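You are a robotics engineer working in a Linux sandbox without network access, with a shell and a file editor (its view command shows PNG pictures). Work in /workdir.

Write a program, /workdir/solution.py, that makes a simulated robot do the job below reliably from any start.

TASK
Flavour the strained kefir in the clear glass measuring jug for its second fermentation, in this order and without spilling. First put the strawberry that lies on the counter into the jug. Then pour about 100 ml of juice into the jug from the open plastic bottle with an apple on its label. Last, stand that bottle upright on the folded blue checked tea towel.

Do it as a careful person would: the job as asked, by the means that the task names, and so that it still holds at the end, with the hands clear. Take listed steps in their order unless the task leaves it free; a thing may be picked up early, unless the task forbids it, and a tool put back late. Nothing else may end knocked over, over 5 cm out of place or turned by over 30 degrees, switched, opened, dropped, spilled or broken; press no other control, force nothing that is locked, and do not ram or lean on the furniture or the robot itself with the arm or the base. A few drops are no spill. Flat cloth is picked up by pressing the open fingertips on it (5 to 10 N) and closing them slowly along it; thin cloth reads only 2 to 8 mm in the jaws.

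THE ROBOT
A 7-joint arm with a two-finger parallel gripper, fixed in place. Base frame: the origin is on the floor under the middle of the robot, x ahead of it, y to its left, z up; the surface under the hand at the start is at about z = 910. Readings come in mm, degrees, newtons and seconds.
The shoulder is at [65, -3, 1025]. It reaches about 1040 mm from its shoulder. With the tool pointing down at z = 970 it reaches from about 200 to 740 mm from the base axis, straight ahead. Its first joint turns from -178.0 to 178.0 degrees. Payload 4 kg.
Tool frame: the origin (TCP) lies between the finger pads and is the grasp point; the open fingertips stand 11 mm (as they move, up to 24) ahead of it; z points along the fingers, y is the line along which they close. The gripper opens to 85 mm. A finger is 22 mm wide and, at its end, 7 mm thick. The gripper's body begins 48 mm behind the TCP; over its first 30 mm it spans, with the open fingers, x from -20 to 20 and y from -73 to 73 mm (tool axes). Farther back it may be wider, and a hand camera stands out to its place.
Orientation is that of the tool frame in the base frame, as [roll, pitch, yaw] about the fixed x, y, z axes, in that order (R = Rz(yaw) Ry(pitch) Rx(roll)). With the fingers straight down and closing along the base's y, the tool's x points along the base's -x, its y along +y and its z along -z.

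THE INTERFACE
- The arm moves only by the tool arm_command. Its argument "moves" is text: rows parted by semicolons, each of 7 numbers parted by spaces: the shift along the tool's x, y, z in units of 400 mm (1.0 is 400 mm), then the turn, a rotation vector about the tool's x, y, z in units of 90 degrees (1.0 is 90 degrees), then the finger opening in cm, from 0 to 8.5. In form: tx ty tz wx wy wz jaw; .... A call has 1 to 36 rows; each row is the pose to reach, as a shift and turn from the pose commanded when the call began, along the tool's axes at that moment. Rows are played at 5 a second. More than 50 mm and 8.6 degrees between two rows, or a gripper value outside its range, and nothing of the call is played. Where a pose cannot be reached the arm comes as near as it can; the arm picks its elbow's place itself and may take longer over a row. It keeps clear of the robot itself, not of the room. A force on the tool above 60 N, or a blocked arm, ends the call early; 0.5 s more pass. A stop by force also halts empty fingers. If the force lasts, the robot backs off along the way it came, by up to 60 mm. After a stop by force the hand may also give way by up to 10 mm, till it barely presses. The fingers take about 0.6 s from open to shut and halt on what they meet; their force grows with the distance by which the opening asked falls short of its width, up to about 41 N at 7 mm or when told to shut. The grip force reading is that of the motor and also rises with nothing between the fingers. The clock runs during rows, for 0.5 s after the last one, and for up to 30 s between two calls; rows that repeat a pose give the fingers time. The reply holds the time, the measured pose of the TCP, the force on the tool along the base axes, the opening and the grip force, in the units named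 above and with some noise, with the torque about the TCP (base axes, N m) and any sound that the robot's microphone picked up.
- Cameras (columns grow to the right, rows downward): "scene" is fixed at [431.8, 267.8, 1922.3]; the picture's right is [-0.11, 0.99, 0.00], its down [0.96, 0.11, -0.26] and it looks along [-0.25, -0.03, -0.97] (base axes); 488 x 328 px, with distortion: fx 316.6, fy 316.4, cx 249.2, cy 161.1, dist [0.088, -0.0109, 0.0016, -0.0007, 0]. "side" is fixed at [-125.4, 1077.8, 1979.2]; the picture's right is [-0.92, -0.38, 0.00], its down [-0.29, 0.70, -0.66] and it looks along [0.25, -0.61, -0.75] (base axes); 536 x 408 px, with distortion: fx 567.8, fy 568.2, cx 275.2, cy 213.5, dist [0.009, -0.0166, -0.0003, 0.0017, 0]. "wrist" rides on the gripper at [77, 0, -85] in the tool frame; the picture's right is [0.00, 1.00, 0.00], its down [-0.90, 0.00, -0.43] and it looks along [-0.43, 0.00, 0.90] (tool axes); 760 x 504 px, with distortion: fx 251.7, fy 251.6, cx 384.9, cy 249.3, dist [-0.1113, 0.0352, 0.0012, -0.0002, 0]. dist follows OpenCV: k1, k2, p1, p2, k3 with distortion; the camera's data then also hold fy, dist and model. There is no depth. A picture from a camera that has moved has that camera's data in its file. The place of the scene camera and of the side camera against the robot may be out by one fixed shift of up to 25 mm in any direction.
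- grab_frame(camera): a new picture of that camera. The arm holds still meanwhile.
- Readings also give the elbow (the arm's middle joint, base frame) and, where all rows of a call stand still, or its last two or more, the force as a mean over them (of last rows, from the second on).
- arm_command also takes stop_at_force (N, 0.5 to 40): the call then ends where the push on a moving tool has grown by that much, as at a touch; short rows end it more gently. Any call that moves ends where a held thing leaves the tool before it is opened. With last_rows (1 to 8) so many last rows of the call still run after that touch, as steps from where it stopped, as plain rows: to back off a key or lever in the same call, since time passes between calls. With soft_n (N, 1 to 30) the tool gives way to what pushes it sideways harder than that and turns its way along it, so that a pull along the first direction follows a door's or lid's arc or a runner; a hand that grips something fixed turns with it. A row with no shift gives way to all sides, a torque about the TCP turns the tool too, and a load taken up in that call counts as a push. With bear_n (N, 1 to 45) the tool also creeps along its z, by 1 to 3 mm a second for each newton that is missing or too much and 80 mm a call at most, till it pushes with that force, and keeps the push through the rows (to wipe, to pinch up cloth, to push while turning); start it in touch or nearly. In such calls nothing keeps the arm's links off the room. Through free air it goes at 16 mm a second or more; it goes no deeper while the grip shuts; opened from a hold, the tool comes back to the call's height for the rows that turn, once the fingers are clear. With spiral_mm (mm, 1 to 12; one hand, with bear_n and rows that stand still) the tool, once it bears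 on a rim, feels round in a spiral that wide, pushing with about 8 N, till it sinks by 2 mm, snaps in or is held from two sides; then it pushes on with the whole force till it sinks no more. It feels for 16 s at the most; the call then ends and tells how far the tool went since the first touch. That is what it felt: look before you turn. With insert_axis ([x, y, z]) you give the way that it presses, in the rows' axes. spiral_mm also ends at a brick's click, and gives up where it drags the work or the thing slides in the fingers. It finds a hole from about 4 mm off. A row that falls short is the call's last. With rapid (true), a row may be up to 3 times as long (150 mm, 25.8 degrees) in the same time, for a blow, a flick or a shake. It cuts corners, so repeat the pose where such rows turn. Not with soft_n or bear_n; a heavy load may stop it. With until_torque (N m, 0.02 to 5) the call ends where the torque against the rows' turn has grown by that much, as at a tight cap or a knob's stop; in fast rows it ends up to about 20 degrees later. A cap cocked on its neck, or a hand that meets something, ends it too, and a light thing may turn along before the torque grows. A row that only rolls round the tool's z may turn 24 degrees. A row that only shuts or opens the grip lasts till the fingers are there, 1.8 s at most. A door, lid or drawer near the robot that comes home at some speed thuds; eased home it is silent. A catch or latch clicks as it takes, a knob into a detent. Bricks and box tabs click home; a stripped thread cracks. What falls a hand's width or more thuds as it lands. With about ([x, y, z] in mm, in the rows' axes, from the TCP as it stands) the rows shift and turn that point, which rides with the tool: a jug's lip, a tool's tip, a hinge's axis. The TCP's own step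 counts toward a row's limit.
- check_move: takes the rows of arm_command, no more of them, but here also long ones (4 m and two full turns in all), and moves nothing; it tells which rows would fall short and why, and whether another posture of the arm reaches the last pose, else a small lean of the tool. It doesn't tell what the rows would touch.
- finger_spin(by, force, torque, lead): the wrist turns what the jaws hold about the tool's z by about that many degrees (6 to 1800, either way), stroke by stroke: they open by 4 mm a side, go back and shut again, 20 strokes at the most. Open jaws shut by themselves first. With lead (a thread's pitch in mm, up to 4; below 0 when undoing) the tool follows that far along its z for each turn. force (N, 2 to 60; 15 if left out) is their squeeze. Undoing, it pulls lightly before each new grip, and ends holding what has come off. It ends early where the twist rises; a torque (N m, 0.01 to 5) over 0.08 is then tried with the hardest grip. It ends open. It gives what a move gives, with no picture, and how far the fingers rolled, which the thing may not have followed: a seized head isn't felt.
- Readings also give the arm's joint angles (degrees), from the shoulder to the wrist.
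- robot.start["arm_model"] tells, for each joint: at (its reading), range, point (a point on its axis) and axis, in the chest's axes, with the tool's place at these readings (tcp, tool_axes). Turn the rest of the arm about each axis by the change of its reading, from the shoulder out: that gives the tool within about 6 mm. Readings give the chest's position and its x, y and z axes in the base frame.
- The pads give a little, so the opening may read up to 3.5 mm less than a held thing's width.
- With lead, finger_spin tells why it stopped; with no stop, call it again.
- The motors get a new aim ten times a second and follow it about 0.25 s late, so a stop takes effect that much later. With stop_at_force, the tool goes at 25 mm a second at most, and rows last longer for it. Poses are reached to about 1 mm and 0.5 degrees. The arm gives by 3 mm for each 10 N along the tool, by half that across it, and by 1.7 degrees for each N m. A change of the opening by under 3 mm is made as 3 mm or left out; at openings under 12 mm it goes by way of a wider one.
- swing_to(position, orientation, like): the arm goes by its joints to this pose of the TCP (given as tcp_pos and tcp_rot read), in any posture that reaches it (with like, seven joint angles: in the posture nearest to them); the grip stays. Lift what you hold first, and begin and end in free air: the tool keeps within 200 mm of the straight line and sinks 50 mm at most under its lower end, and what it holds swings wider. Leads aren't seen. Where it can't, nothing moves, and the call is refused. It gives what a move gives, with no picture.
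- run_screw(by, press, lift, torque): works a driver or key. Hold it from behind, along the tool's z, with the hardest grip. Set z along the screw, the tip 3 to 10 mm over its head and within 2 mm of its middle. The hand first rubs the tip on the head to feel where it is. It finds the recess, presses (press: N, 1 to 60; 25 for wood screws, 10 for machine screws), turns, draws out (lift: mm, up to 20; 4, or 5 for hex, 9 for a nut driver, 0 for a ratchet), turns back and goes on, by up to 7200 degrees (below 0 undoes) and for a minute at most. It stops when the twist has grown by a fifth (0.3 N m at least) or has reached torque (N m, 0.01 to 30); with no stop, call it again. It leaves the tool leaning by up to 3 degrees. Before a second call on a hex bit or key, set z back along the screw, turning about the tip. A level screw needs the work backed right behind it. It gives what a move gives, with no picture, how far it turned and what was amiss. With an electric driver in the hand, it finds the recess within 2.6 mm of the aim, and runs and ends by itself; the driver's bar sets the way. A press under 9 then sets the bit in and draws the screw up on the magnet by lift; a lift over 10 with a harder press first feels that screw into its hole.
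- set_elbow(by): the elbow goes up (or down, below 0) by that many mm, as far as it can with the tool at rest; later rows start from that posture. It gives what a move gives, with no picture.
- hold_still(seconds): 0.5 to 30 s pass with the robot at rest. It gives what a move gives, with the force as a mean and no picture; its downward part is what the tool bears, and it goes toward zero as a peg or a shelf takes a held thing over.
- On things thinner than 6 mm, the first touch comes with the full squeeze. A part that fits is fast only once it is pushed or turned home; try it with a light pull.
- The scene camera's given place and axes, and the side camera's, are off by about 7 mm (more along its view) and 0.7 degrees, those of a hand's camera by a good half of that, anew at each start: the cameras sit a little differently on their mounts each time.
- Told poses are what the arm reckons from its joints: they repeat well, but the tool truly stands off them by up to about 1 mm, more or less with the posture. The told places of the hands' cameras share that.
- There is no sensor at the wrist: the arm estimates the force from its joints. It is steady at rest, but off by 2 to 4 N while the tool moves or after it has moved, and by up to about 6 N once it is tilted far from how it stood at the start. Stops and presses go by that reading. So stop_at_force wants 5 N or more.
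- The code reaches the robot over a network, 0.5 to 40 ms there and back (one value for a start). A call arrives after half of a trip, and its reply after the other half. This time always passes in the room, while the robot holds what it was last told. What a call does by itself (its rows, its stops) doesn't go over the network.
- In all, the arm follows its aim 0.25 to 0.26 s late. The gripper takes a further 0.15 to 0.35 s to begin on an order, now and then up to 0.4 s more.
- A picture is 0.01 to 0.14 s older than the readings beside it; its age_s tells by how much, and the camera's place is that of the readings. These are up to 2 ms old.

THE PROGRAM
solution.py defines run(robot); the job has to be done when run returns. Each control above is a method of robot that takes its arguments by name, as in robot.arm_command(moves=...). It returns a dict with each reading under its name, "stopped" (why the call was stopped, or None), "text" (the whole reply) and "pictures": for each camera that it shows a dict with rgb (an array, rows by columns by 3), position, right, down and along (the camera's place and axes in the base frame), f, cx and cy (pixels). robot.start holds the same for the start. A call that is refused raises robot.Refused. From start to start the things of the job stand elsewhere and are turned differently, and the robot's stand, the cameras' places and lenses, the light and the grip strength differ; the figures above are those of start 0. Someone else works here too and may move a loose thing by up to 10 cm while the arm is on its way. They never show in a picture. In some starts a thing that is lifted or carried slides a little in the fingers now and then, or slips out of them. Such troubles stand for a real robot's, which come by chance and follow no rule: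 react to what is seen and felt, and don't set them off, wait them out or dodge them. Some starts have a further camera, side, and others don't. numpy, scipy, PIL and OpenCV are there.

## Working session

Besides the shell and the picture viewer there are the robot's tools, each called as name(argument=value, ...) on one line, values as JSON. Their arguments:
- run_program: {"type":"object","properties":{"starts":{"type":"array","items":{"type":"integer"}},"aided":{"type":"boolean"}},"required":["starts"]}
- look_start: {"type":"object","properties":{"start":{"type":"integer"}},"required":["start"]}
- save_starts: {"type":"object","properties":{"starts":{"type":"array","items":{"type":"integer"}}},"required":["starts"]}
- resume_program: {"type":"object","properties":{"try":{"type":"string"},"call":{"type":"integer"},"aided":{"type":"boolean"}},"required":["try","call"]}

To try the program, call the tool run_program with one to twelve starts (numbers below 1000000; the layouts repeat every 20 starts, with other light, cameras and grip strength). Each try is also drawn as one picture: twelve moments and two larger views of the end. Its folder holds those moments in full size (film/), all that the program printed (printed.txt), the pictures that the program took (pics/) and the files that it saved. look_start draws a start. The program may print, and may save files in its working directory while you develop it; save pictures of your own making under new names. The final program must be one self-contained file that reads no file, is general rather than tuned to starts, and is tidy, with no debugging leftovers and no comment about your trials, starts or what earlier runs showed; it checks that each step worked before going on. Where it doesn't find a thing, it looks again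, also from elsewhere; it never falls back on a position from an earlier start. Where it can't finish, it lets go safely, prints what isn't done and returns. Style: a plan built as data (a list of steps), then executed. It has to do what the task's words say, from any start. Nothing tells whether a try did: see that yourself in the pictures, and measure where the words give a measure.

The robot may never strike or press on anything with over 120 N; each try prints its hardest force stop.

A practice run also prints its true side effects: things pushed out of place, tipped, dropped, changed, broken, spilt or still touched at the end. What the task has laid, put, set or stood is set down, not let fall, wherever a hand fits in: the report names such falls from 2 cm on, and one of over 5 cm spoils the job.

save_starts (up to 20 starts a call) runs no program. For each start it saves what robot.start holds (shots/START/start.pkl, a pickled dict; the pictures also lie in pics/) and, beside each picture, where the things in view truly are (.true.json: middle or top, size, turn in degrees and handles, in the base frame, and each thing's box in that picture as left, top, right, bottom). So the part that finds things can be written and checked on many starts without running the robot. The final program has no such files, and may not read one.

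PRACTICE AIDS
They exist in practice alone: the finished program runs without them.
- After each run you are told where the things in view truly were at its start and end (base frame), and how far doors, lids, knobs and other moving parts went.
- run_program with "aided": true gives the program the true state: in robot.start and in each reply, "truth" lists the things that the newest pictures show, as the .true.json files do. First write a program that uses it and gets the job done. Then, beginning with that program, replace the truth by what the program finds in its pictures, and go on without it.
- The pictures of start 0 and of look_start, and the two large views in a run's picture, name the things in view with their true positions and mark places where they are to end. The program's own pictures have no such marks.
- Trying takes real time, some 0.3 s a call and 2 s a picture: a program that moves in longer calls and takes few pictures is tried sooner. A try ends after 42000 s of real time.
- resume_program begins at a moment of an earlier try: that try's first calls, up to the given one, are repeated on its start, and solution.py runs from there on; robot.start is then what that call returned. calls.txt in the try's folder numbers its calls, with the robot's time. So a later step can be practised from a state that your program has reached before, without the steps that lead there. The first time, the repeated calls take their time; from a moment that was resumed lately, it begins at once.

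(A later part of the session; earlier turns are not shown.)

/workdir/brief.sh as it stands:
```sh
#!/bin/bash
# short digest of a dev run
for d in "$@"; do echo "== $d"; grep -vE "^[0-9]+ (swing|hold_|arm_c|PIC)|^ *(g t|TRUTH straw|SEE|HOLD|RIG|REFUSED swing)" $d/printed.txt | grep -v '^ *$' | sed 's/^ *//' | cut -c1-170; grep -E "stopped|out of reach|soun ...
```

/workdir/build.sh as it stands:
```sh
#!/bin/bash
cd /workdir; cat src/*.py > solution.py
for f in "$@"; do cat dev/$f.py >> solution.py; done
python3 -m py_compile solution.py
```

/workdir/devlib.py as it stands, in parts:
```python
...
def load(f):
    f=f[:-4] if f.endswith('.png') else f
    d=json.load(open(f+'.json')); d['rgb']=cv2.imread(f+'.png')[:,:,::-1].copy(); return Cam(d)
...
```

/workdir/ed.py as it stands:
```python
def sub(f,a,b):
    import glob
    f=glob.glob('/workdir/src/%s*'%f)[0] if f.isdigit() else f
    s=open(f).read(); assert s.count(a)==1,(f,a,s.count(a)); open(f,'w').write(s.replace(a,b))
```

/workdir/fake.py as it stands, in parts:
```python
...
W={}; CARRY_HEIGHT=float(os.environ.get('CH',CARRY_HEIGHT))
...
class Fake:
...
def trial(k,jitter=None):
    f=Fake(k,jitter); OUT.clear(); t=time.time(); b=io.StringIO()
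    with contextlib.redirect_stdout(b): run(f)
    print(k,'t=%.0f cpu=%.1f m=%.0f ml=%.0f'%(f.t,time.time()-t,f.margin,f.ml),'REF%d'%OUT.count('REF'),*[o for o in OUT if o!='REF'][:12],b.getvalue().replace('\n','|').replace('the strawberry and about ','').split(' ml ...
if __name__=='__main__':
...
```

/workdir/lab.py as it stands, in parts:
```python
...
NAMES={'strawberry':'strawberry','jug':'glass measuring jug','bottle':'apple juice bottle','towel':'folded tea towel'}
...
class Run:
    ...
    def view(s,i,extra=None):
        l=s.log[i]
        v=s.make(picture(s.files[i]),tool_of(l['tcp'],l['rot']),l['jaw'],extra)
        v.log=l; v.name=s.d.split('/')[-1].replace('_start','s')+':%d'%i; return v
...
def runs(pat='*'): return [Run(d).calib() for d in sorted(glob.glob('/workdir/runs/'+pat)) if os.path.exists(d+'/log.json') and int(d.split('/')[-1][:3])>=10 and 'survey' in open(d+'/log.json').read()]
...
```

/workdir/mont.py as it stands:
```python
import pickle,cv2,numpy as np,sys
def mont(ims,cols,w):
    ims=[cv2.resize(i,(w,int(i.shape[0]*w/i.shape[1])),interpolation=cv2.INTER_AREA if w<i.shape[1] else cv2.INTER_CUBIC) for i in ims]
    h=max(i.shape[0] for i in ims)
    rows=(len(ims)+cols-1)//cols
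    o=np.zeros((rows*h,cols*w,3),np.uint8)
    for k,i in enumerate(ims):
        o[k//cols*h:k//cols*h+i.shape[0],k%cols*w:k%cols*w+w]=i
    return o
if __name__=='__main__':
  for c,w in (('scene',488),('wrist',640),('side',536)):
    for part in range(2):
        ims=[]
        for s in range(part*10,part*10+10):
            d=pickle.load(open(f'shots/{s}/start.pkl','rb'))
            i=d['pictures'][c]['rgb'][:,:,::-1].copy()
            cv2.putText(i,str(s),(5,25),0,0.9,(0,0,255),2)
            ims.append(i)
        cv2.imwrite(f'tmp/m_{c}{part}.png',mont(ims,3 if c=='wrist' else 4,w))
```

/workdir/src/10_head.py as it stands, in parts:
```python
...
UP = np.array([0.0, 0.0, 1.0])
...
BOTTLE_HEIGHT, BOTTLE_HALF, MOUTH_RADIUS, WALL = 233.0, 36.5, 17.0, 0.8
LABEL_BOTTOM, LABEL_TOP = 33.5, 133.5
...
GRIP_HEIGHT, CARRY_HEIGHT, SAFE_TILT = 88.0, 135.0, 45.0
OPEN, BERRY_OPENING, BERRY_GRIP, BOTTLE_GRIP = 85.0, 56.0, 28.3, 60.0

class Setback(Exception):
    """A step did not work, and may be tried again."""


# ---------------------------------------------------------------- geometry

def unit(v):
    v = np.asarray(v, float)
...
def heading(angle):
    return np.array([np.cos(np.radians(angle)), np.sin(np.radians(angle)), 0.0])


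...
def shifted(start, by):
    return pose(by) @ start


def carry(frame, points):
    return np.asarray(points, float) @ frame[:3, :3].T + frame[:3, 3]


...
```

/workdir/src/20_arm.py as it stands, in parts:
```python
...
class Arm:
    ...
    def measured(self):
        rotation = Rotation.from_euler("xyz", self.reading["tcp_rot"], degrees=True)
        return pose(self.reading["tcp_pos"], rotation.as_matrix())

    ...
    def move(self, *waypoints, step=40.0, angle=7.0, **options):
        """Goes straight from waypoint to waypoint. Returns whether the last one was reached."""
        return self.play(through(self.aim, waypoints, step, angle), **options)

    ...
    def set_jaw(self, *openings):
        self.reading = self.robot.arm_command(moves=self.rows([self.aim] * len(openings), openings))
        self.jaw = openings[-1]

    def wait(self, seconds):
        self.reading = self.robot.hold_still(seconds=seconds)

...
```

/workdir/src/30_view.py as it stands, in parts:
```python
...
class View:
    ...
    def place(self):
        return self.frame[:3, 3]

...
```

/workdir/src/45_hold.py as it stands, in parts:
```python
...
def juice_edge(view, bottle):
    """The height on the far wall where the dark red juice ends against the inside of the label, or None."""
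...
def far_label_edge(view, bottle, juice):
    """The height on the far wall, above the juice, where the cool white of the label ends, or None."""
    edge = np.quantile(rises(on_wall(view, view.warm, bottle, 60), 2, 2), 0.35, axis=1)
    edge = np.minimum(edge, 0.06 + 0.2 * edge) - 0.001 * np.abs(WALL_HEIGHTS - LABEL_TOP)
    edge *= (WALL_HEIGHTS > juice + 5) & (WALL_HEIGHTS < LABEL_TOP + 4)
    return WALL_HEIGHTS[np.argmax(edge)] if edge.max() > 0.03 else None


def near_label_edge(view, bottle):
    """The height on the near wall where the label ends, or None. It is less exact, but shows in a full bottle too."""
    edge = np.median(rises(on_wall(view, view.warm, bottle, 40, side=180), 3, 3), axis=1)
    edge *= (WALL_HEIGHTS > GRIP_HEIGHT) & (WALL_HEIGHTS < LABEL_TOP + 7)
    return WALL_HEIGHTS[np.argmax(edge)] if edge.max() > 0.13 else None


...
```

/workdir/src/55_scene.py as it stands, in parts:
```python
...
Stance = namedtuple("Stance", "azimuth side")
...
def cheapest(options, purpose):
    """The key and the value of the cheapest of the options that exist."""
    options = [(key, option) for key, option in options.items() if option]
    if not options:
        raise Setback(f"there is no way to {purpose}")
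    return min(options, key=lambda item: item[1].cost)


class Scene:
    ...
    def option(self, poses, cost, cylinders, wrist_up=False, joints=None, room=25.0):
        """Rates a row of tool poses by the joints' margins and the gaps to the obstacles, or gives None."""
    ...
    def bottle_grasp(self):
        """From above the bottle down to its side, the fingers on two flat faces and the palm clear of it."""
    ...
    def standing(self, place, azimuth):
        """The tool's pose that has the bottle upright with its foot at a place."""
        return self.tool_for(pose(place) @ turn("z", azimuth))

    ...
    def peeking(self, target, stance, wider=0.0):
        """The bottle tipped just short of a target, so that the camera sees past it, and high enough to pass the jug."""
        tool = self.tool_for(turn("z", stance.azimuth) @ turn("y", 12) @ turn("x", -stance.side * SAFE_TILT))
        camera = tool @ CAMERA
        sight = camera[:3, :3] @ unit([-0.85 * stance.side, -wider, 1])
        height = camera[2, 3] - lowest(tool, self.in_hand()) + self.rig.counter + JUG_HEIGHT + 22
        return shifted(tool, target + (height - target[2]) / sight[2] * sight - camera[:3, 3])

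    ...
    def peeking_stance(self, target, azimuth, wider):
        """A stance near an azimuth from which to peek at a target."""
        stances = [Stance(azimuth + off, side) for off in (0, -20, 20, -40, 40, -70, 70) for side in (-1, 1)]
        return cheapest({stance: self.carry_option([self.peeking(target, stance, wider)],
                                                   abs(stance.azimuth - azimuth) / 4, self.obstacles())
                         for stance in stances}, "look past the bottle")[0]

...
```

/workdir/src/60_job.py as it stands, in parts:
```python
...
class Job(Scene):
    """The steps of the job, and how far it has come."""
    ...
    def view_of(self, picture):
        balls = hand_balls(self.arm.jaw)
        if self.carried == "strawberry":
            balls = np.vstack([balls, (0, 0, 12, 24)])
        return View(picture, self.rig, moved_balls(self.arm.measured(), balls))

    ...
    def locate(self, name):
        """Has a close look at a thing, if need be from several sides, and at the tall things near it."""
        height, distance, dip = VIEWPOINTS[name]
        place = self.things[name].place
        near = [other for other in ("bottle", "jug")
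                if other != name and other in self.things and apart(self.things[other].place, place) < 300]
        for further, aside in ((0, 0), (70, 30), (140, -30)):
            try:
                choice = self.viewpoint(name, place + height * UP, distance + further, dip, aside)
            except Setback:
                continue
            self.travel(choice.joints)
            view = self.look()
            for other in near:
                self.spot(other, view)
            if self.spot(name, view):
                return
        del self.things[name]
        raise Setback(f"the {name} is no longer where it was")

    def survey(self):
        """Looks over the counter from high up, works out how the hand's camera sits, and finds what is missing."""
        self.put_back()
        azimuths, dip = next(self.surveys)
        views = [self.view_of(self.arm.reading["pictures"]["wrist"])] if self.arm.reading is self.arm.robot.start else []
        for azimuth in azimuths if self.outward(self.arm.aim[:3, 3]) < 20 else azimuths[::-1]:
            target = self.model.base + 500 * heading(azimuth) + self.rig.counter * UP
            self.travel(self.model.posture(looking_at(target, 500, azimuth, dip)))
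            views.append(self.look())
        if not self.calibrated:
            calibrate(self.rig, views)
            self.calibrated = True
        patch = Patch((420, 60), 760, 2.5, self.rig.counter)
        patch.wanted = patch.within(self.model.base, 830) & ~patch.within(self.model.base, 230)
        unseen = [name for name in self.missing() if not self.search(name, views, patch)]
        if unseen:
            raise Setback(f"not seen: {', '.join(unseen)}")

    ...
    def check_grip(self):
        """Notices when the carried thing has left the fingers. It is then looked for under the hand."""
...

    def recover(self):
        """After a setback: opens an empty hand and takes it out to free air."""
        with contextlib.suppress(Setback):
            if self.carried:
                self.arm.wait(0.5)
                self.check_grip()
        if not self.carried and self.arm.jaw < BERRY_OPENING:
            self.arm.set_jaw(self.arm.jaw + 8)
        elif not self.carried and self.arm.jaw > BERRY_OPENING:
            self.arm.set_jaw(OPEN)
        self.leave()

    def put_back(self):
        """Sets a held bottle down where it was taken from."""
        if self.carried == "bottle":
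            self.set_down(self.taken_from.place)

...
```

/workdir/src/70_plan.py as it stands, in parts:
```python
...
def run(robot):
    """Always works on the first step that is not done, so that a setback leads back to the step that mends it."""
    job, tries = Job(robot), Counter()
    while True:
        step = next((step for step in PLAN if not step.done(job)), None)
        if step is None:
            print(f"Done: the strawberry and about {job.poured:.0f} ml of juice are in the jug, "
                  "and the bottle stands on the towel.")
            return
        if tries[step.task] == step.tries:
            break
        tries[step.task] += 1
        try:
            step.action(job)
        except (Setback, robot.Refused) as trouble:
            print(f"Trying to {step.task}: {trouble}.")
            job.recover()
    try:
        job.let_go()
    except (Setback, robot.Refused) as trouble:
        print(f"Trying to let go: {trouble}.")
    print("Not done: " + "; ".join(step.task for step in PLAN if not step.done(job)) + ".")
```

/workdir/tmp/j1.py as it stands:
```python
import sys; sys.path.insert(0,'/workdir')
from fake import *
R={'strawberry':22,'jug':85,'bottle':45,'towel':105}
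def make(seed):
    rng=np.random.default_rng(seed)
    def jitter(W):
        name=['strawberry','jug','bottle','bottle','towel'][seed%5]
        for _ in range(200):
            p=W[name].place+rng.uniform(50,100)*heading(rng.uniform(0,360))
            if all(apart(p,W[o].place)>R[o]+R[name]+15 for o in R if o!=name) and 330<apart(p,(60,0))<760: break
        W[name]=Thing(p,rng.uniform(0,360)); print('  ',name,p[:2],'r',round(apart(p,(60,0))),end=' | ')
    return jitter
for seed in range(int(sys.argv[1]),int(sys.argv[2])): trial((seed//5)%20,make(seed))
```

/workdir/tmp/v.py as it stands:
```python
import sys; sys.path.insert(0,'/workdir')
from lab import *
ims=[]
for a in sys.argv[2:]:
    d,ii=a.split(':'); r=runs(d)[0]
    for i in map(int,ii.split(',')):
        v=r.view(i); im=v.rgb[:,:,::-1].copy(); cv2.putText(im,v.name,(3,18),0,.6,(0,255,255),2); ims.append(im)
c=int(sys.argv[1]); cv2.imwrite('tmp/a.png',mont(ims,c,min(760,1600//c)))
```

```bash
cd /workdir && python3 - <<'E'
from ed import sub
sub('55','''        stances = [Stance(azimuth + off, side) for off in (0, -20, 20, -40, 40, -70, 70) for side in (-1, 1)]
''','''        stances = [Stance(azimuth + off, side) for off in range(-140, 141, 20) for side in (-1, 1)]
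''')
sub('10','''class Setback(Exception):
    """A step did not work, and may be tried again."""
''','''class Setback(Exception):
    """A step did not work, and may be tried again."""


class NoWay(Setback):
    """None of the moves that were considered can be made from here."""
''')
sub('55','raise Setback(f"there is no way to {purpose}")','raise NoWay(f"there is no way to {purpose}")')
sub('60','''            except Setback:
                continue
''','''            except NoWay:
                continue
''')
sub('60','''    def recover(self):
        """After a setback: opens an empty hand and takes it out to free air."""
        with contextlib.suppress(Setback):
            if self.carried:
                self.arm.wait(0.5)
                self.check_grip()
''','''    def recover(self, trouble):
        """After a setback: opens an empty hand and takes it out to free air, or starts afresh from a dead end."""
        with contextlib.suppress(Setback, self.arm.robot.Refused):
            if self.carried:
                self.arm.wait(0.5)
                self.check_grip()
            if isinstance(trouble, NoWay):
                self.put_back()
''')
sub('70','job.recover()','job.recover(trouble)')
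sub('55','"""The bottle tipped just short of a target, so that the camera sees past it, and high enough to pass the jug."""','"""The bottle tipped just short of a target, so that the camera sees past it, and higher than the jug."""')
sub('60','''        views = [self.view_of(self.arm.reading["pictures"]["wrist"])] if self.arm.reading is self.arm.robot.start else []
''','''        start = self.arm.robot.start
        views = [self.view_of(start["pictures"]["wrist"])] if self.arm.reading is start else []
''')
sub('fake.py',"print(k,'t=%.0f","print(k,*(['RETRY'] if 'Trying' in b.getvalue() else []),*(['FAIL'] if 'Done' not in b.getvalue() else []),'t=%.0f")
E
cat > tmp/j2.py <<'E'
import sys; sys.argv=[sys.argv[0],'0','0']+sys.argv[1:]
exec(open('/workdir/tmp/j1.py').read())
for k in map(int,sys.argv[3:]):
    for seed in range(1000+20*k,1000+20*k+15): trial(k,make(seed))
E
export OMP_NUM_THREADS=1 OPENBLAS_NUM_THREADS=1
python3 fake.py 13 | cut -c1-220; (python3 tmp/j2.py 13 17 5 > tmp/j1a.out 2>&1) & (python3 tmp/j2.py 16 15 0 > tmp/j1b.out 2>&1); wait; cat tmp/j1a.out tmp/j1b.out | wc -l;  cat tmp/j1a.out tmp/j1b.out | grep -E "RETRY|FAIL|SHORT|Error" | cut -c1-330
```

```text
13 t=134 cpu=4.5 m=17 ml=106 REF0 straw 1(34) straw 2(146) jug 4(69) bottl 2(29) bottl 5(54)[10.  1.  0.] pour 8(10) down 32(3) bottl 28(5) down 4(12) Done: 99
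90
   bottle [542.  76.] r 488 | 16 RETRY FAIL t=56 cpu=4.0 m=18 ml=0 REF0 straw 3(30) straw 2(118) jug 1(86) bottl 2(24) bottl 0(24) bottl 0(24) bottl 0(24) bottl 0(24) bottl 0(24) bottl 0(24) bottl 0(24) Trying to pick up the bottle: there is no way to reach the bottle.|Trying to pick up the bottle: there is no way to reach the b
```

```bash
cd /workdir && cat > tmp/j3.py <<'E'
import sys; sys.path.insert(0,'/workdir')
from fake import *
import fake
for k in range(20):
    o=[]
    for dy in (-9,-6,-3,0,3,6,9):
        f=Fake(k); job=Job(f); job.things={n:W[n] for n in ('jug','bottle','towel')}
        job.things['bottle']=W['bottle']._replace(yaw=W['bottle'].yaw+dy)
        t=time.time()
        try: c=job.bottle_grasp(); o.append('%4.0f'%c.cost)
        except Setback: o.append('NONE')
    print(k,*o,'cpu %.1f'%(time.time()-t))
E
python3 tmp/j3.py
```

```text
0   31   25   19   12    8    8    8 cpu 0.5
1   40   34   29   23   17   14   12 cpu 0.5
2   12   13   15   17   17   17   17 cpu 0.4
3    9    9    9    9   10   10   10 cpu 0.6
4   37   34   30   26   22   20   16 cpu 0.5
5   33   28   22   16   19   19   16 cpu 0.5
6    9    9    9    9   11   13   16 cpu 0.4
7   11   11   11   11   10    7    7 cpu 0.5
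8    7    7    7    8    8    9   12 cpu 0.4
9   66   59   53   51   47   45   43 cpu 0.3
10    7    7    7    7    7    7    7 cpu 0.5
11   32   29   25   21   17   15   11 cpu 0.5
12   20   14   11    8    8    8    8 cpu 0.6
13   11    7    7    7    7    7    8 cpu 0.5
14   12   12   11   10   10   11    9 cpu 0.4
15   21   26   32   37   42   48   45 cpu 0.4
16 NONE NONE   91   84   79   73   66 cpu 0.3
17   10   10   10   10    9   11   11 cpu 0.6
18    6    6    9    9    9   12   12 cpu 0.6
19    8    8    9   11   15   21   26 cpu 0.4
```

```bash
cd /workdir && python3 - <<'E'
from ed import sub
sub('55','''        for azimuth, pitch in itertools.product(bottle.yaw + 90 * np.arange(4), (10, 18, 26)):
            ahead, top = heading(azimuth), bottle.place + BOTTLE_HEIGHT * UP
''','''        for face, skew, pitch in itertools.product(range(0, 360, 90), (0, -10, 10), (10, 18, 26)):
            azimuth = bottle.yaw + face + skew
            ahead, top = heading(azimuth), bottle.place + BOTTLE_HEIGHT * UP
''')
sub('55','''                option = self.option([*poses, shifted(grasp, CARRY_HEIGHT * UP)], cost + extra + (pitch - 10) / 2,
                                     cylinders, wrist_up=True)
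''','''                option = self.option([*poses, shifted(grasp, CARRY_HEIGHT * UP)],
                                     cost + extra + (pitch - 10) / 2 + 3 * abs(skew), cylinders, wrist_up=True)
''')
E
export OMP_NUM_THREADS=1 OPENBLAS_NUM_THREADS=1
(python3 tmp/j3.py > tmp/o1.txt; python3 tmp/j2.py 16 > tmp/j1a.out 2>&1) & (python3 fake.py > tmp/f.out); wait; grep -E "^(0|1|9|15|16) " tmp/o1.txt; cat tmp/j1a.out tmp/f.out | wc -l;  cat tmp/j1a.out tmp/f.out | grep -E "RETRY|FAIL|SHORT|Error" | cut -c1-330
```

```text
0   31   25   19   12    8    8    8 cpu 1.2
1   40   34   29   23   17   14   12 cpu 1.7
9   66   59   53   51   47   45   43 cpu 0.9
15   21   26   32   37   42   48   45 cpu 1.1
16   71   78   91   84   79   73   66 cpu 0.6
35
```

```bash
cd /workdir && ./build.sh spy
```

```text
(no output)
```

run_program(starts=[102,109,21], aided=true)

```text
start 102: the program ran to its end; ended at 206 s after 129 calls; force stops 0; side effects: none; picture: runs/032_start102/film.png
truly, at the start (base frame, mm): strawberry middle [381.0, -1.0, 925.0], turned 106.0 degrees; glass measuring jug middle [610.0, -92.0, 958.0], turned -66.0 degrees; apple juice bottle middle [513.0, -448.0, 1026.0], turned 41.0 degrees; folded tea towel middle [439.0, 194.0, 918.0], turned -116.0 degrees
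truly, at the end (base frame, mm): strawberry middle [617.0, -91.0, 961.0], turned 147.0 degrees; glass measuring jug middle [610.0, -92.0, 958.0], turned -66.0 degrees; apple juice bottle middle [443.0, 192.0, 1043.0], turned 71.0 degrees; folded tea towel middle [440.0, 194.0, 918.0], turned -116.0 degrees
truly, parts that move: right unit drawer slides from 0 (shut) to 475 (open) mm: 0 at the start, 0 to 0 on the way, 0 at the end; kitchen scale tare button slides from 0 (shut) to 2 (open) mm: -0 at the start, -0 to -0 on the way, -0 at the end

start 109: the program ran to its end; ended at 166 s after 106 calls; force stops 0; side effects: none; picture: runs/032_start109/film.png
truly, at the start (base frame, mm): strawberry middle [716.0, 135.0, 925.0], turned -141.0 degrees; glass measuring jug middle [546.0, 323.0, 958.0], turned 15.0 degrees; apple juice bottle middle [646.0, 189.0, 1026.0], turned 49.0 degrees; folded tea towel middle [328.0, 419.0, 918.0], turned 108.0 degrees
truly, at the end (base frame, mm): strawberry middle [529.0, 294.0, 961.0], turned -117.0 degrees; glass measuring jug middle [546.0, 323.0, 958.0], turned 15.0 degrees; apple juice bottle middle [329.0, 420.0, 1043.0], turned 94.0 degrees; folded tea towel middle [328.0, 419.0, 918.0], turned 108.0 degrees; small glass bowl middle [360.0, 672.0, 939.0], turned -45.0 degrees
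truly, parts that move: kitchen scale tare button slides from 0 (shut) to 2 (open) mm: -0 at the start, -0 to -0 on the way, -0 at the end

start 21: the program ran to its end; ended at 167 s after 105 calls; force stops 0; side effects: none; picture: runs/032_start21/film.png
truly, at the start (base frame, mm): strawberry middle [600.0, 178.0, 925.0], turned 17.0 degrees; glass measuring jug middle [412.0, 259.0, 958.0], turned 77.0 degrees; apple juice bottle middle [604.0, -56.0, 1026.0], turned 8.0 degrees; folded tea towel middle [201.0, 540.0, 918.0], turned 85.0 degrees
truly, at the end (base frame, mm): strawberry middle [421.0, 216.0, 961.0], turned 44.0 degrees; glass measuring jug middle [412.0, 259.0, 958.0], turned 77.0 degrees; apple juice bottle middle [202.0, 541.0, 1043.0], turned -155.0 degrees; folded tea towel middle [201.0, 540.0, 918.0], turned 85.0 degrees; small glass bowl middle [325.0, 707.0, 939.0], turned -45.0 degrees; kitchen scale tare button middle [174.0, 741.0, 929.0], slid to -0.0 (shut 0.0, open 2.0); white plastic strainer middle [531.0, 663.0, 919.0], turned -45.0 degrees
truly, parts that move: right unit drawer slides from 0 (shut) to 475 (open) mm: 0 at the start, 0 to 0 on the way, 0 at the end; kitchen scale tare button slides from 0 (shut) to 2 (open) mm: -0 at the start, -0 to -0 on the way, -0 at the end; top left unit drawer slides from 0 (shut) to 475 (open) mm: 0 at the start, 0 to 0 on the way, 0 at the end; dial turns from 0 (shut) to 355 (open) degrees: 0 at the start, 0 to 0 on the way, 0 at the end
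```

```bash
cd /workdir && ./brief.sh runs/032_start* | cut -c1-140; awk '/set_jaw\/take_bottle/{n++} n>=2' runs/032_start102/printed.txt | grep -vE "hold_|  g t|^ *$|swing" | cut -c1-170 | head -24; grep -h HOLD runs/032_start109/printed.txt runs/032_start21/printed.txt
```

```text
== runs/032_start102
Trying to pick up the bottle: the bottle has slipped out of the fingers.
GAUGE 99.3 first 485 tilt 84.7 Stance(azimuth=-38.147968773427, side=-1)
Done: the strawberry and about 99 ml of juice are in the jug, and the bottle stands on the towel.
CPU 19.771646367
54 arm_c take_bottle/_run_code/_run_module_as_main t 83.6 [511.1, -446.1, 1111.9] F [-1.9, 0.0, -0.6] w 60.4 0.1 stopped in row 8: the held 
120 arm_c lower/set_down/stand_bottle t 189.0 [433.2, 197.1, 1045.0] F [-2.2, -0.3, -2.5] w 67.3 21.1 stopped in row 17: the force on the to
== runs/032_start109
GAUGE 99.2 first 525 tilt 83.4 Stance(azimuth=4.099421744801646, side=-1)
Done: the strawberry and about 99 ml of juice are in the jug, and the bottle stands on the towel.
CPU 14.970565731999999
101 arm_c lower/set_down/stand_bottle t 158.4 [329.3, 413.5, 1037.6] F [-3.0, -7.0, -3.3] w 67.1 28.1 stopped in row 20: the force on the to
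== runs/032_start21
GAUGE 98.5 first 546 tilt 82.8 Stance(azimuth=-10.038483918158434, side=-1)
Done: the strawberry and about 99 ml of juice are in the jug, and the bottle stands on the towel.
CPU 15.777138227999998
100 arm_c lower/set_down/stand_bottle t 159.8 [205.2, 534.1, 1028.3] F [1.3, 0.7, -3.6] w 68.5 17.2 stopped in row 13: the force on the tool
51 arm_c set_jaw/take_bottle/_run_code t 80.5 [510.6, -446.3, 998.3] F [-2.18, 2.12, 1.19] w 67.6 21.7 q [-42, 38, 1, 129, -4, -66, 0]
52 PIC 15 take_bottle _run_code _run_module_as_main
   HOLD [-86.6, 0.2, 17.0] level 110.5 496 err [2.1, -0.1, 0.5] tilt 0 0
53 arm_c take_bottle/_run_code/_run_module_as_main t 81.7 [510.9, -446.8, 1007.4] F [-1.3, 2.0, -4.5] w 67.3 20.8 q [-42, 36, 1, 129, -5, -64, 1]
54 arm_c take_bottle/_run_code/_run_module_as_main t 83.6 [511.1, -446.1, 1111.9] F [-1.9, 0.0, -0.6] w 60.4 0.1 q [-42, 20, 2, 124, -6, -44, 3] stopped in row 8: the hel
Trying to pick up the bottle: the bottle has slipped out of the fingers.
55 arm_c set_jaw/recover/_run_code t 85.0 [511.1, -446.1, 1112.2] F [-1.83, 2.37, 1.4] w 85.1 0.0 q [-42, 20, 2, 124, -6, -44, 3]
56 arm_c leave/recover/_run_code t 88.3 [444.1, -374.1, 1229.5] F [-1.1, 1.3, 1.5] w 85.1 0.0 q [-40, -5, 1, 126, -17, -22, 15]
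57 arm_c set_jaw/take_bottle/_run_code t 89.0 [444.0, -374.3, 1229.0] F [-1.15, 1.33, 1.33] w 85.1 0.1 q [-40, -5, 1, 126, -17, -22, 15]
61 PIC 16 locate take_bottle _run_code
   SEE bottle [513.9, -455.5, 910.0] 38 err [-1.1, -0.5] -1
65 arm_c approach/take_bottle/_run_code t 105.6 [465.6, -391.8, 1213.7] F [-2.1, 0.4, 1.2] w 85.1 0.0 q [-34, 1, 0, 124, -39, -30, 32]
66 PIC 17 approach take_bottle _run_code
   SEE bottle [513.9, -454.6, 910.0] 41 err [-1.1, 0.4] 2
67 arm_c approach/take_bottle/_run_code t 107.8 [494.9, -429.8, 1152.7] F [-1.5, -0.2, 1.2] w 85.1 0.0 q [-37, 13, 0, 123, -25, -39, 18]
68 PIC 18 approach take_bottle _run_code
   SEE bottle [513.7, -454.2, 910.0] 41 err [-1.3, 0.8] 2
69 arm_c approach/take_bottle/_run_code t 109.2 [494.7, -429.7, 1132.6] F [-1.2, 0.3, -0.2] w 85.1 0.0 q [-37, 16, 0, 125, -23, -43, 15]
70 PIC 19 approach take_bottle _run_code
   SEE bottle [513.7, -454.5, 910.0] 41 err [-1.3, 0.5] 2
71 arm_c approach/take_bottle/_run_code t 111.5 [503.9, -441.3, 1065.0] F [-1.7, 0.8, 0.6] w 85.1 0.1 q [-38, 27, 0, 127, -18, -55, 8]
72 PIC 20 approach take_bottle _run_code
   SEE bottle [513.3, -454.6, 910.0] 41 err [-1.7, 0.4] 2
73 arm_c approach/take_bottle/_run_code t 113.6 [512.3, -453.8, 997.9] F [-0.5, 0.1, 0.7] w 85.1 0.0 q [-38, 38, 0, 127, -16, -66, 4]
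   HOLD [-82.1, -0.2, 33.1] level 119.5 537 err [2.5, -0.3, 0.3] tilt 0 0
   HOLD [-86.9, -0.2, 34.6] level 119.5 537 err [1.8, -0.1, -0.4] tilt 0 1
   HOLD [-97.8, -0.3, 38.1] level 119.5 537 err [0.9, -0.2, 5.8] tilt 46 46
   HOLD [-99.3, -0.3, 38.6] level 97.5 436 err [-0.7, -0.7, 1.6] tilt 0 1
   HOLD [-104.5, -0.3, 40.3] level 97.5 436 err [-1.1, 0.5, 6.5] tilt 46 46
   HOLD [-112.6, -0.3, 42.9] level None None err [-1.8, 0.1, 9.3] tilt 0 1
   HOLD [-113.8, -0.3, 43.3] level None None err [-1.3, -0.5, 10.7] tilt 0 1
   HOLD [-82.7, 0.2, 33.8] level 123.2 554 err [1.7, -0.5, 0.4] tilt 0 0
   HOLD [-86.7, 0.2, 35.1] level 122.8 552 err [1.5, 0.3, -0.2] tilt 0 0
   HOLD [-87.9, 0.2, 35.5] level 122.8 552 err [1.3, 0.0, 1.5] tilt 46 46
   HOLD [-86.9, 0.2, 35.1] level 100.2 448 err [1.5, -0.5, -0.0] tilt 0 1
   HOLD [-86.9, 0.2, 35.1] level 100.2 448 err [1.3, 0.4, -2.5] tilt 46 46
   HOLD [-88.6, 0.2, 35.7] level 99.0 443 err [2.0, -0.2, -1.1] tilt 0 0
   HOLD [-90.0, 0.2, 36.1] level None None err [1.1, 0.5, -5.5] tilt 0 0
```

```bash
cd /workdir && cat > tmp/h10.py <<'E'
import sys; sys.path.insert(0,'/workdir')
from lab import *
for a in sys.argv[1:]:
    r=runs(a)[0]
    for i,l in enumerate(r.log):
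        if l.get('held') is None: continue
        v=r.view(i); B=v.tool@np.array(l['held']); j=juice_edge(v,B)
        print(v.name,l['who'][0],'juice',j,'far',j and far_label_edge(v,B,j),'near',near_label_edge(v,B),'true label top',l['truth'] and round(LABEL_TOP+carry(np.linalg.inv(B),l['truth'][NAMES['bottle']]['centre'])[2]-116.5,1))
E
python3 tmp/h10.py 032_start109 032_start21; python3 tmp/v.py 2 032_start109:18,20,21 032_start21:20
```

```text
032s109:15 take_bottle juice 119.5 far 133.5 near 135.5 true label top 133.8
032s109:16 take_bottle juice 114.5 far 128.5 near 127.5 true label top 128.1
032s109:17 peek juice 112.0 far 128.75 near 122.25 true label top 127.8
032s109:18 pour juice 96.0 far 132.0 near None true label top 133.6
032s109:19 peek juice 108.25 far 135.25 near 128.25 true label top 134.5
032s109:20 set_down juice 99.0 far None near 125.25 true label top 134.3
032s109:21 lower juice 106.0 far None near 132.5 true label top 142.9
032s21:15 take_bottle juice 123.25 far 133.5 near 132.75 true label top 133.9
032s21:16 take_bottle juice 118.5 far 129.25 near 128.5 true label top 129.0
032s21:17 peek juice None far None near 132.25 true label top 133.8
032s21:18 pour juice 101.25 far 134.5 near 134.75 true label top 134.5
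032s21:19 peek juice None far None near 135.0 true label top 131.0
032s21:20 set_down juice 97.25 far 131.75 near 134.25 true label top 130.6
032s21:21 lower juice 94.25 far None near 132.0 true label top 126.5
```

View /workdir/tmp/a.png

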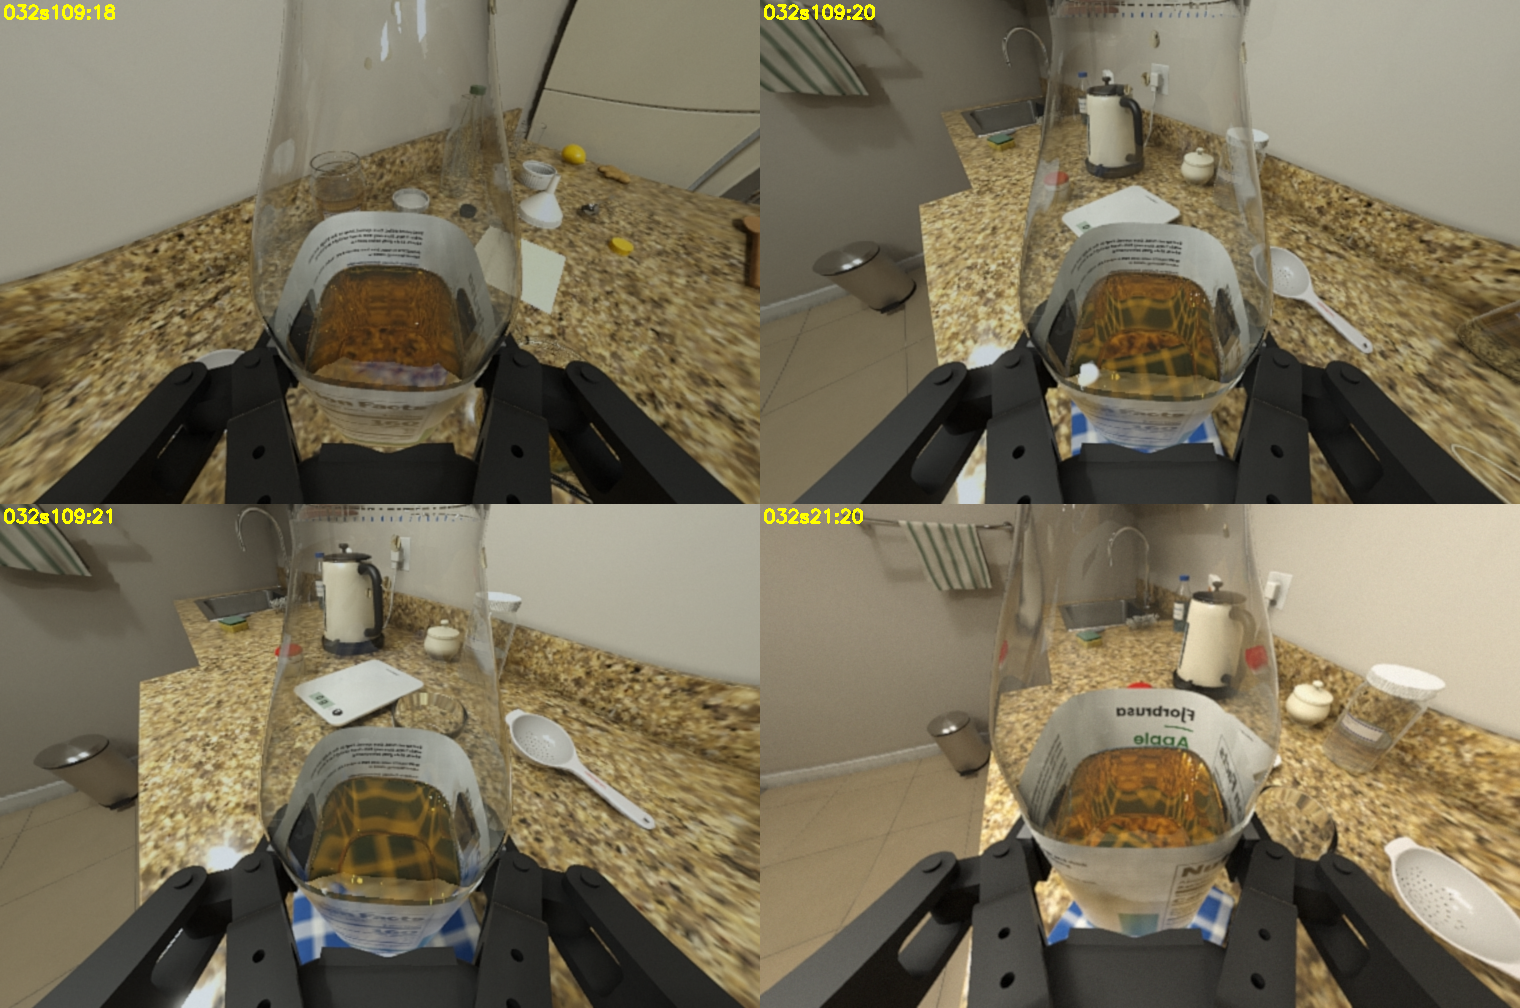

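```bash
cd /workdir && python3 - <<'E'
from ed import sub
sub('60','''        felt = not self.arm.move(self.standing(place - 22 * UP, azimuth), step=2.5, stop_at_force=7)
        self.check_grip()
        foot = (self.arm.measured() @ self.hold.pose)[:3, 3]
        if not felt or abs(foot[2] - place[2]) > 14:
            raise Setback("the bottle did not touch down at the expected height")
''','''        for allowed in (12, 35):  # an early touch counts only if it comes again
            felt = not self.arm.move(self.standing(place - 28 * UP, azimuth), step=2.5, stop_at_force=7)
            self.check_grip()
            foot = (self.arm.measured() @ self.hold.pose)[:3, 3]
            if felt and foot[2] < place[2] + allowed:
                break
        else:
            raise Setback("the bottle did not touch down at the expected height")
''')
E
python3 fake.py 2 9 | cut -c1-200; sed -n '/def lower/,/def stand_bottle/p' src/60_job.py
```

```text
2 t=128 cpu=4.8 m=14 ml=109 REF0 straw 3(33) straw 2(174) jug 2(83) bottl 10(26) bottl 15(90)[10.  7.  1.] pour 6(16) down 8(28) bottl 0(7) down 10(14) Done: 100
9 t=131 cpu=4.0 m=16 ml=106 REF0 straw 31(23) straw 75(5) jug 2(73) bottl 2(29) bottl 47(45)[26.  1.  0.] pour 6(15) down 4(19) bottl 0(9) down 5(22) Done: 99
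    def lower(self, place, azimuth, way):
        """Stands the bottle on the place under it, by touch, and takes the hand away."""
        self.way_out = [(CARRY_HEIGHT - 40) * UP]
        self.arm.move(self.standing(place + 30 * UP, azimuth), step=15, angle=3, stop_at_force=15)
        self.check_grip()
        self.look()
        for allowed in (12, 35):  # an early touch counts only if it comes again
            felt = not self.arm.move(self.standing(place - 28 * UP, azimuth), step=2.5, stop_at_force=7)
            self.check_grip()
            foot = (self.arm.measured() @ self.hold.pose)[:3, 3]
            if felt and foot[2] < place[2] + allowed:
                break
        else:
            raise Setback("the bottle did not touch down at the expected height")
        self.arm.set_jaw(68, 74, OPEN)
        self.things["bottle"] = Thing(np.append(foot[:2], place[2]), azimuth)
        self.carried, self.hold, self.way_out = None, None, way
        self.leave()
        above = shifted(self.arm.aim, 60 * UP)
        self.arm.move(above, above @ turn("y", -30), step=20)

    def stand_bottle(self):
```

```bash
cd /workdir && python3 - <<'E'
from ed import sub
sub('60','''            felt = not self.arm.move(self.standing(place - 28 * UP, azimuth), step=2.5, stop_at_force=7)
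''','''            self.arm.move(self.standing(place - 28 * UP, azimuth), step=2.5, stop_at_force=7)
''')
sub('60','if felt and foot[2]','if self.arm.reading["stopped"] and foot[2]')
E
cat > tmp/mv.py <<'E'
"""where the program saw each thing, against the layout's true start places"""
import sys,re,json,glob,numpy as np
N={'strawberry':'strawberry','jug':'glass measuring jug','bottle':'apple juice bottle','towel':'folded tea towel'}
for d in sorted(glob.glob('/workdir/runs/'+sys.argv[1])):
    k=int(d.split('start')[-1])%20; T={t['name']:t for t in json.load(open(f'/workdir/shots/{k}/pics/000_scene.true.json'))['things']}; o=[]
    for n in N:
        t=T[N[n]]; p=np.array(t['centre'][:2],float)
        if n=='jug': p-=16*np.array([np.cos(np.radians(t['yaw'])),np.sin(np.radians(t['yaw']))])
        S=[np.array(eval(m))[:2] for m in re.findall(r'SEE %s (\[.*?\])'%n,open(d+'/printed.txt').read())]
        o.append(n[:3]+' '+','.join('%.0f'%np.linalg.norm(s-p) for s in S))
    print(d.split('/')[-1],*o,sep=' | ')
E
python3 tmp/mv.py '031*'
```

```text
031_start100 | str 3,4,5,5,276 | jug 2,5,3,3,2,1 | bot 1,1,1,1,1,0,1,526 | tow 1,4,1
031_start101 | str 1,2,3,4,204 | jug 2,1,1,2 | bot 1,1,3,2,3,3,721 | tow 4,1,2
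031_start102 | str 1,2,3,4,234 | jug 5,2,2,123,128,132 | bot 2,1,1,2,1,2,650,648 | tow 3,5,7,4
031_start103 | str 2,2,2,2,352 | jug 6,2,3,4 | bot 4,3,3,3,5,3,3,3,3,5,4,772 | tow 3,6,4
031_start104 | str 5,6,5,5,379 | jug 6,2,2,3,1 | bot 3,4,3,3,4,3,4,480 | tow 3,2,2
031_start105 | str 4,4,4,4,215 | jug 3,6,2,2,1 | bot 2,5,2,3,3,3,3,554 | tow 1,2,1
031_start106 | str 2,2,1,1,176 | jug 1,4,3,3,2 | bot 1,1,2,1,1,1,2,599 | tow 4,5,2
031_start107 | str 2,2,3,3,317 | jug 5,1,2,1 | bot 1,1,1,1,1,0,1,696 | tow 7,6,5
031_start108 | str 2,4,3,3,322 | jug 1,1,1,1 | bot 1,1,1,1,0,0,2,737 | tow 4,5,4
031_start109 | str 6,5,4,4,254 | jug 6,3,2,2,2,4,1 | bot 3,2,3,2,3,2,2,4,3,4,3,3,393 | tow 5,3,3
```

```bash
cd /workdir && cat > dev/slide.py <<'E'

# ---- dev only: fake a long slide at the first lift
_go=Job.go; _S={}
def _slide_go(self,*w,**k):
    if self.hold and k.get('step')==5 and not _S:
        a=self.arm; pitch=round(np.degrees(np.arcsin(-a.aim[2,2]))); _S['s']=s={10:60,18:36,26:48}.get(pitch,45)
        a.set_jaw(74,82); a.move(shifted(a.aim,s*UP),step=15); a.set_jaw(74,BOTTLE_GRIP); print('FAULT slide',s,'pitch',pitch)
        w=[shifted(a.aim,10*UP)]
    return _go(self,*w,**k)
Job.go=_slide_go
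E
./build.sh spy slide
```

```text
(no output)
```

run_program(starts=[102,109,104], aided=true)

```text
start 102: the program ran to its end; ended at 206 s after 132 calls; force stops 0; side effects: none; picture: runs/033_start102/film.png
truly, at the start (base frame, mm): strawberry middle [381.0, -1.0, 925.0], turned 106.0 degrees; glass measuring jug middle [610.0, -92.0, 958.0], turned -66.0 degrees; apple juice bottle middle [513.0, -448.0, 1026.0], turned 41.0 degrees; folded tea towel middle [439.0, 194.0, 918.0], turned -116.0 degrees
truly, at the end (base frame, mm): strawberry middle [594.0, -50.0, 961.0], turned -178.0 degrees; glass measuring jug middle [610.0, -92.0, 958.0], turned -66.0 degrees; apple juice bottle middle [443.0, 197.0, 1043.0], turned 81.0 degrees; folded tea towel middle [439.0, 194.0, 918.0], turned -117.0 degrees; kitchen scale tare button middle [647.0, 400.0, 929.0], slid to -0.0 (shut 0.0, open 2.0)
truly, parts that move: right unit drawer slides from 0 (shut) to 475 (open) mm: 0 at the start, 0 to 0 on the way, 0 at the end; kitchen scale tare button slides from 0 (shut) to 2 (open) mm: -0 at the start, -0 to -0 on the way, -0 at the end

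start 109: the program ran to its end; ended at 216 s after 137 calls; force stops 0; side effects: none; picture: runs/033_start109/film.png
truly, at the start (base frame, mm): strawberry middle [716.0, 135.0, 925.0], turned -141.0 degrees; glass measuring jug middle [546.0, 323.0, 958.0], turned 15.0 degrees; apple juice bottle middle [646.0, 189.0, 1026.0], turned 49.0 degrees; folded tea towel middle [328.0, 419.0, 918.0], turned 108.0 degrees
truly, at the end (base frame, mm): strawberry middle [505.0, 307.0, 959.0], turned -108.0 degrees; glass measuring jug middle [546.0, 323.0, 958.0], turned 15.0 degrees; apple juice bottle middle [328.0, 420.0, 1043.0], turned 106.0 degrees; folded tea towel middle [328.0, 419.0, 918.0], turned 108.0 degrees; small glass bowl middle [360.0, 672.0, 939.0], turned -45.0 degrees
truly, parts that move: kitchen scale tare button slides from 0 (shut) to 2 (open) mm: -0 at the start, -0 to -0 on the way, -0 at the end

start 104: the program ran to its end; ended at 220 s after 134 calls; force stops 0; side effects: none; picture: runs/033_start104/film.png
truly, at the start (base frame, mm): strawberry middle [541.0, -33.0, 925.0], turned -160.0 degrees; glass measuring jug middle [515.0, 359.0, 958.0], turned 80.0 degrees; apple juice bottle middle [610.0, 106.0, 1026.0], turned -57.0 degrees; folded tea towel middle [227.0, 393.0, 918.0], turned -35.0 degrees
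truly, at the end (base frame, mm): strawberry middle [489.0, 358.0, 958.0], turned -123.0 degrees; glass measuring jug middle [515.0, 359.0, 958.0], turned 80.0 degrees; apple juice bottle middle [225.0, 395.0, 1043.0], turned 24.0 degrees; folded tea towel middle [227.0, 393.0, 918.0], turned -35.0 degrees
truly, parts that move: right middle cupboard door turns from 0 (shut) to 108 (open) degrees: 0 at the start, 0 to 0 on the way, 0 at the end; kitchen scale tare button slides from 0 (shut) to 2 (open) mm: -0 at the start, -0 to -0 on the way, -0 at the end
```

```bash
cd /workdir && for s in 102 109 104; do echo == $s; grep -E "FAULT|HOLD|Trying|GAUGE|lower.*stopped|Done" runs/033_start$s/printed.txt | sed -E 's/ q \[.*//' | cut -c1-130; done
```

```text
== 102
   HOLD [-87.5, -0.1, 16.3] level 110.5 496 err [2.1, -0.2, 0.7] tilt 0 0
FAULT slide 60 pitch 10
   HOLD [-144.7, -0.1, 26.1] level None None err [2.9, -0.3, -1.2] tilt 0 0
   HOLD [-144.2, -0.1, 26.0] level None None err [3.3, -0.3, -1.4] tilt 0 0
61 arm_c lower/take_bottle/_run_code t 94.7 [510.6, -447.3, 1058.4] F [0.1, -0.2, -1.8] w 67.6 21.1
Trying to pick up the bottle: the bottle has slid in the fingers.
   HOLD [-87.0, -0.1, 16.9] level 110.5 496 err [2.4, 0.5, 0.7] tilt 0 0
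   HOLD [-86.0, -0.1, 16.8] level 109.2 490 err [2.2, 0.6, -0.3] tilt 0 0
   HOLD [-92.7, -0.1, 17.9] level 109.2 490 err [1.7, 0.2, 2.0] tilt 46 46
   GAUGE 99.6 first 485 tilt 84.7 Stance(azimuth=-38.13277156811406, side=-1)
   HOLD [-94.4, -0.1, 18.3] level 87.2 388 err [0.3, -0.2, -0.1] tilt 0 0
   HOLD [-97.4, -0.1, 18.8] level 87.2 388 err [0.8, 0.6, 2.9] tilt 46 46
   HOLD [-98.8, -0.1, 19.0] level 87.2 388 err [0.9, 0.5, -1.9] tilt 0 3
   HOLD [-99.3, -0.1, 19.1] level 88.2 393 err [0.3, 0.3, -0.6] tilt 0 3
127 arm_c lower/set_down/stand_bottle t 198.7 [434.9, 198.6, 1029.5] F [-2.4, 1.3, -3.4] w 67.3 21.9
Done: the strawberry and about 100 ml of juice are in the jug, and the bottle stands on the towel.
== 109
   HOLD [-74.1, -0.2, 49.1] level 119.5 537 err [1.5, -0.5, 0.1] tilt 0 0
FAULT slide 48 pitch 26
   HOLD [-116.9, -0.3, 69.8] level None None err [2.1, 0.1, -1.2] tilt 0 1
   HOLD [-121.4, -0.3, 72.0] level None None err [1.3, -0.1, -1.5] tilt 0 1
64 arm_c lower/take_bottle/_run_code t 98.3 [636.5, 179.1, 1052.4] F [-2.5, -6.1, -2.3] w 67.1 29.4
Trying to pick up the bottle: the bottle has slid in the fingers.
   HOLD [-81.8, -0.1, 33.0] level 119.2 536 err [2.2, -0.1, 0.1] tilt 0 0
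   HOLD [-82.3, -0.1, 33.1] level 119.5 537 err [2.2, -0.5, 0.0] tilt 0 0
   HOLD [-85.2, -0.1, 34.0] level 119.5 537 err [2.5, 0.2, 1.1] tilt 46 46
   GAUGE 98.1 first 540 tilt 83.1 Stance(azimuth=4.1591735052367795, side=-1)
   HOLD [-84.2, -0.1, 33.7] level 100.8 451 err [2.9, 0.3, -0.1] tilt 0 0
   HOLD [-84.2, -0.1, 33.7] level 100.8 451 err [1.7, -0.0, -0.7] tilt 46 46
   HOLD [-87.3, -0.1, 34.7] level None None err [1.4, -0.1, -4.0] tilt 0 0
   HOLD [-90.9, -0.1, 35.9] level 101.8 455 err [2.2, -0.2, -0.7] tilt 0 0
132 arm_c lower/set_down/stand_bottle t 209.1 [329.2, 412.7, 1024.3] F [-0.2, -5.3, -2.9] w 67.1 28.1
Done: the strawberry and about 98 ml of juice are in the jug, and the bottle stands on the towel.
== 104
   HOLD [-73.3, -0.1, 48.0] level 121.8 547 err [4.6, -0.2, -0.8] tilt 0 0
FAULT slide 48 pitch 26
   HOLD [-115.1, -0.1, 68.3] level None None err [6.0, 0.4, -3.0] tilt 0 0
   HOLD [-115.1, -0.1, 68.3] level None None err [5.5, 0.7, -3.4] tilt 0 0
62 arm_c lower/take_bottle/_run_code t 97.7 [599.9, 96.2, 1046.6] F [-1.4, -0.1, -4.3] w 67.2 32.8
Trying to pick up the bottle: the bottle has slid in the fingers.
   HOLD [-74.0, -0.2, 48.6] level 121.8 547 err [4.5, -0.1, -0.0] tilt 0 0
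   HOLD [-74.0, -0.2, 48.6] level 121.5 546 err [4.0, -0.3, -0.4] tilt 0 0
   HOLD [-74.0, -0.2, 48.6] level 121.5 546 err [3.0, 0.2, -0.2] tilt 46 46
   GAUGE 99.8 first 567 tilt 82.0 Stance(azimuth=7.115025733536179, side=-1)
   HOLD [-74.2, -0.2, 48.8] level 106.0 475 err [3.7, 0.1, -0.2] tilt 0 0
   HOLD [-74.2, -0.2, 48.8] level 106.0 475 err [3.8, -0.0, -0.5] tilt 46 46
   HOLD [-74.2, -0.2, 48.8] level None None err [4.2, 0.4, -0.2] tilt 0 0
   HOLD [-73.8, -0.2, 48.5] level 105.8 474 err [3.8, 0.3, -0.6] tilt 0 0
129 arm_c lower/set_down/stand_bottle t 212.9 [231.7, 381.1, 1015.1] F [-0.1, 1.4, -3.9] w 67.2 32.2
Done: the strawberry and about 100 ml of juice are in the jug, and the bottle stands on the towel.
```

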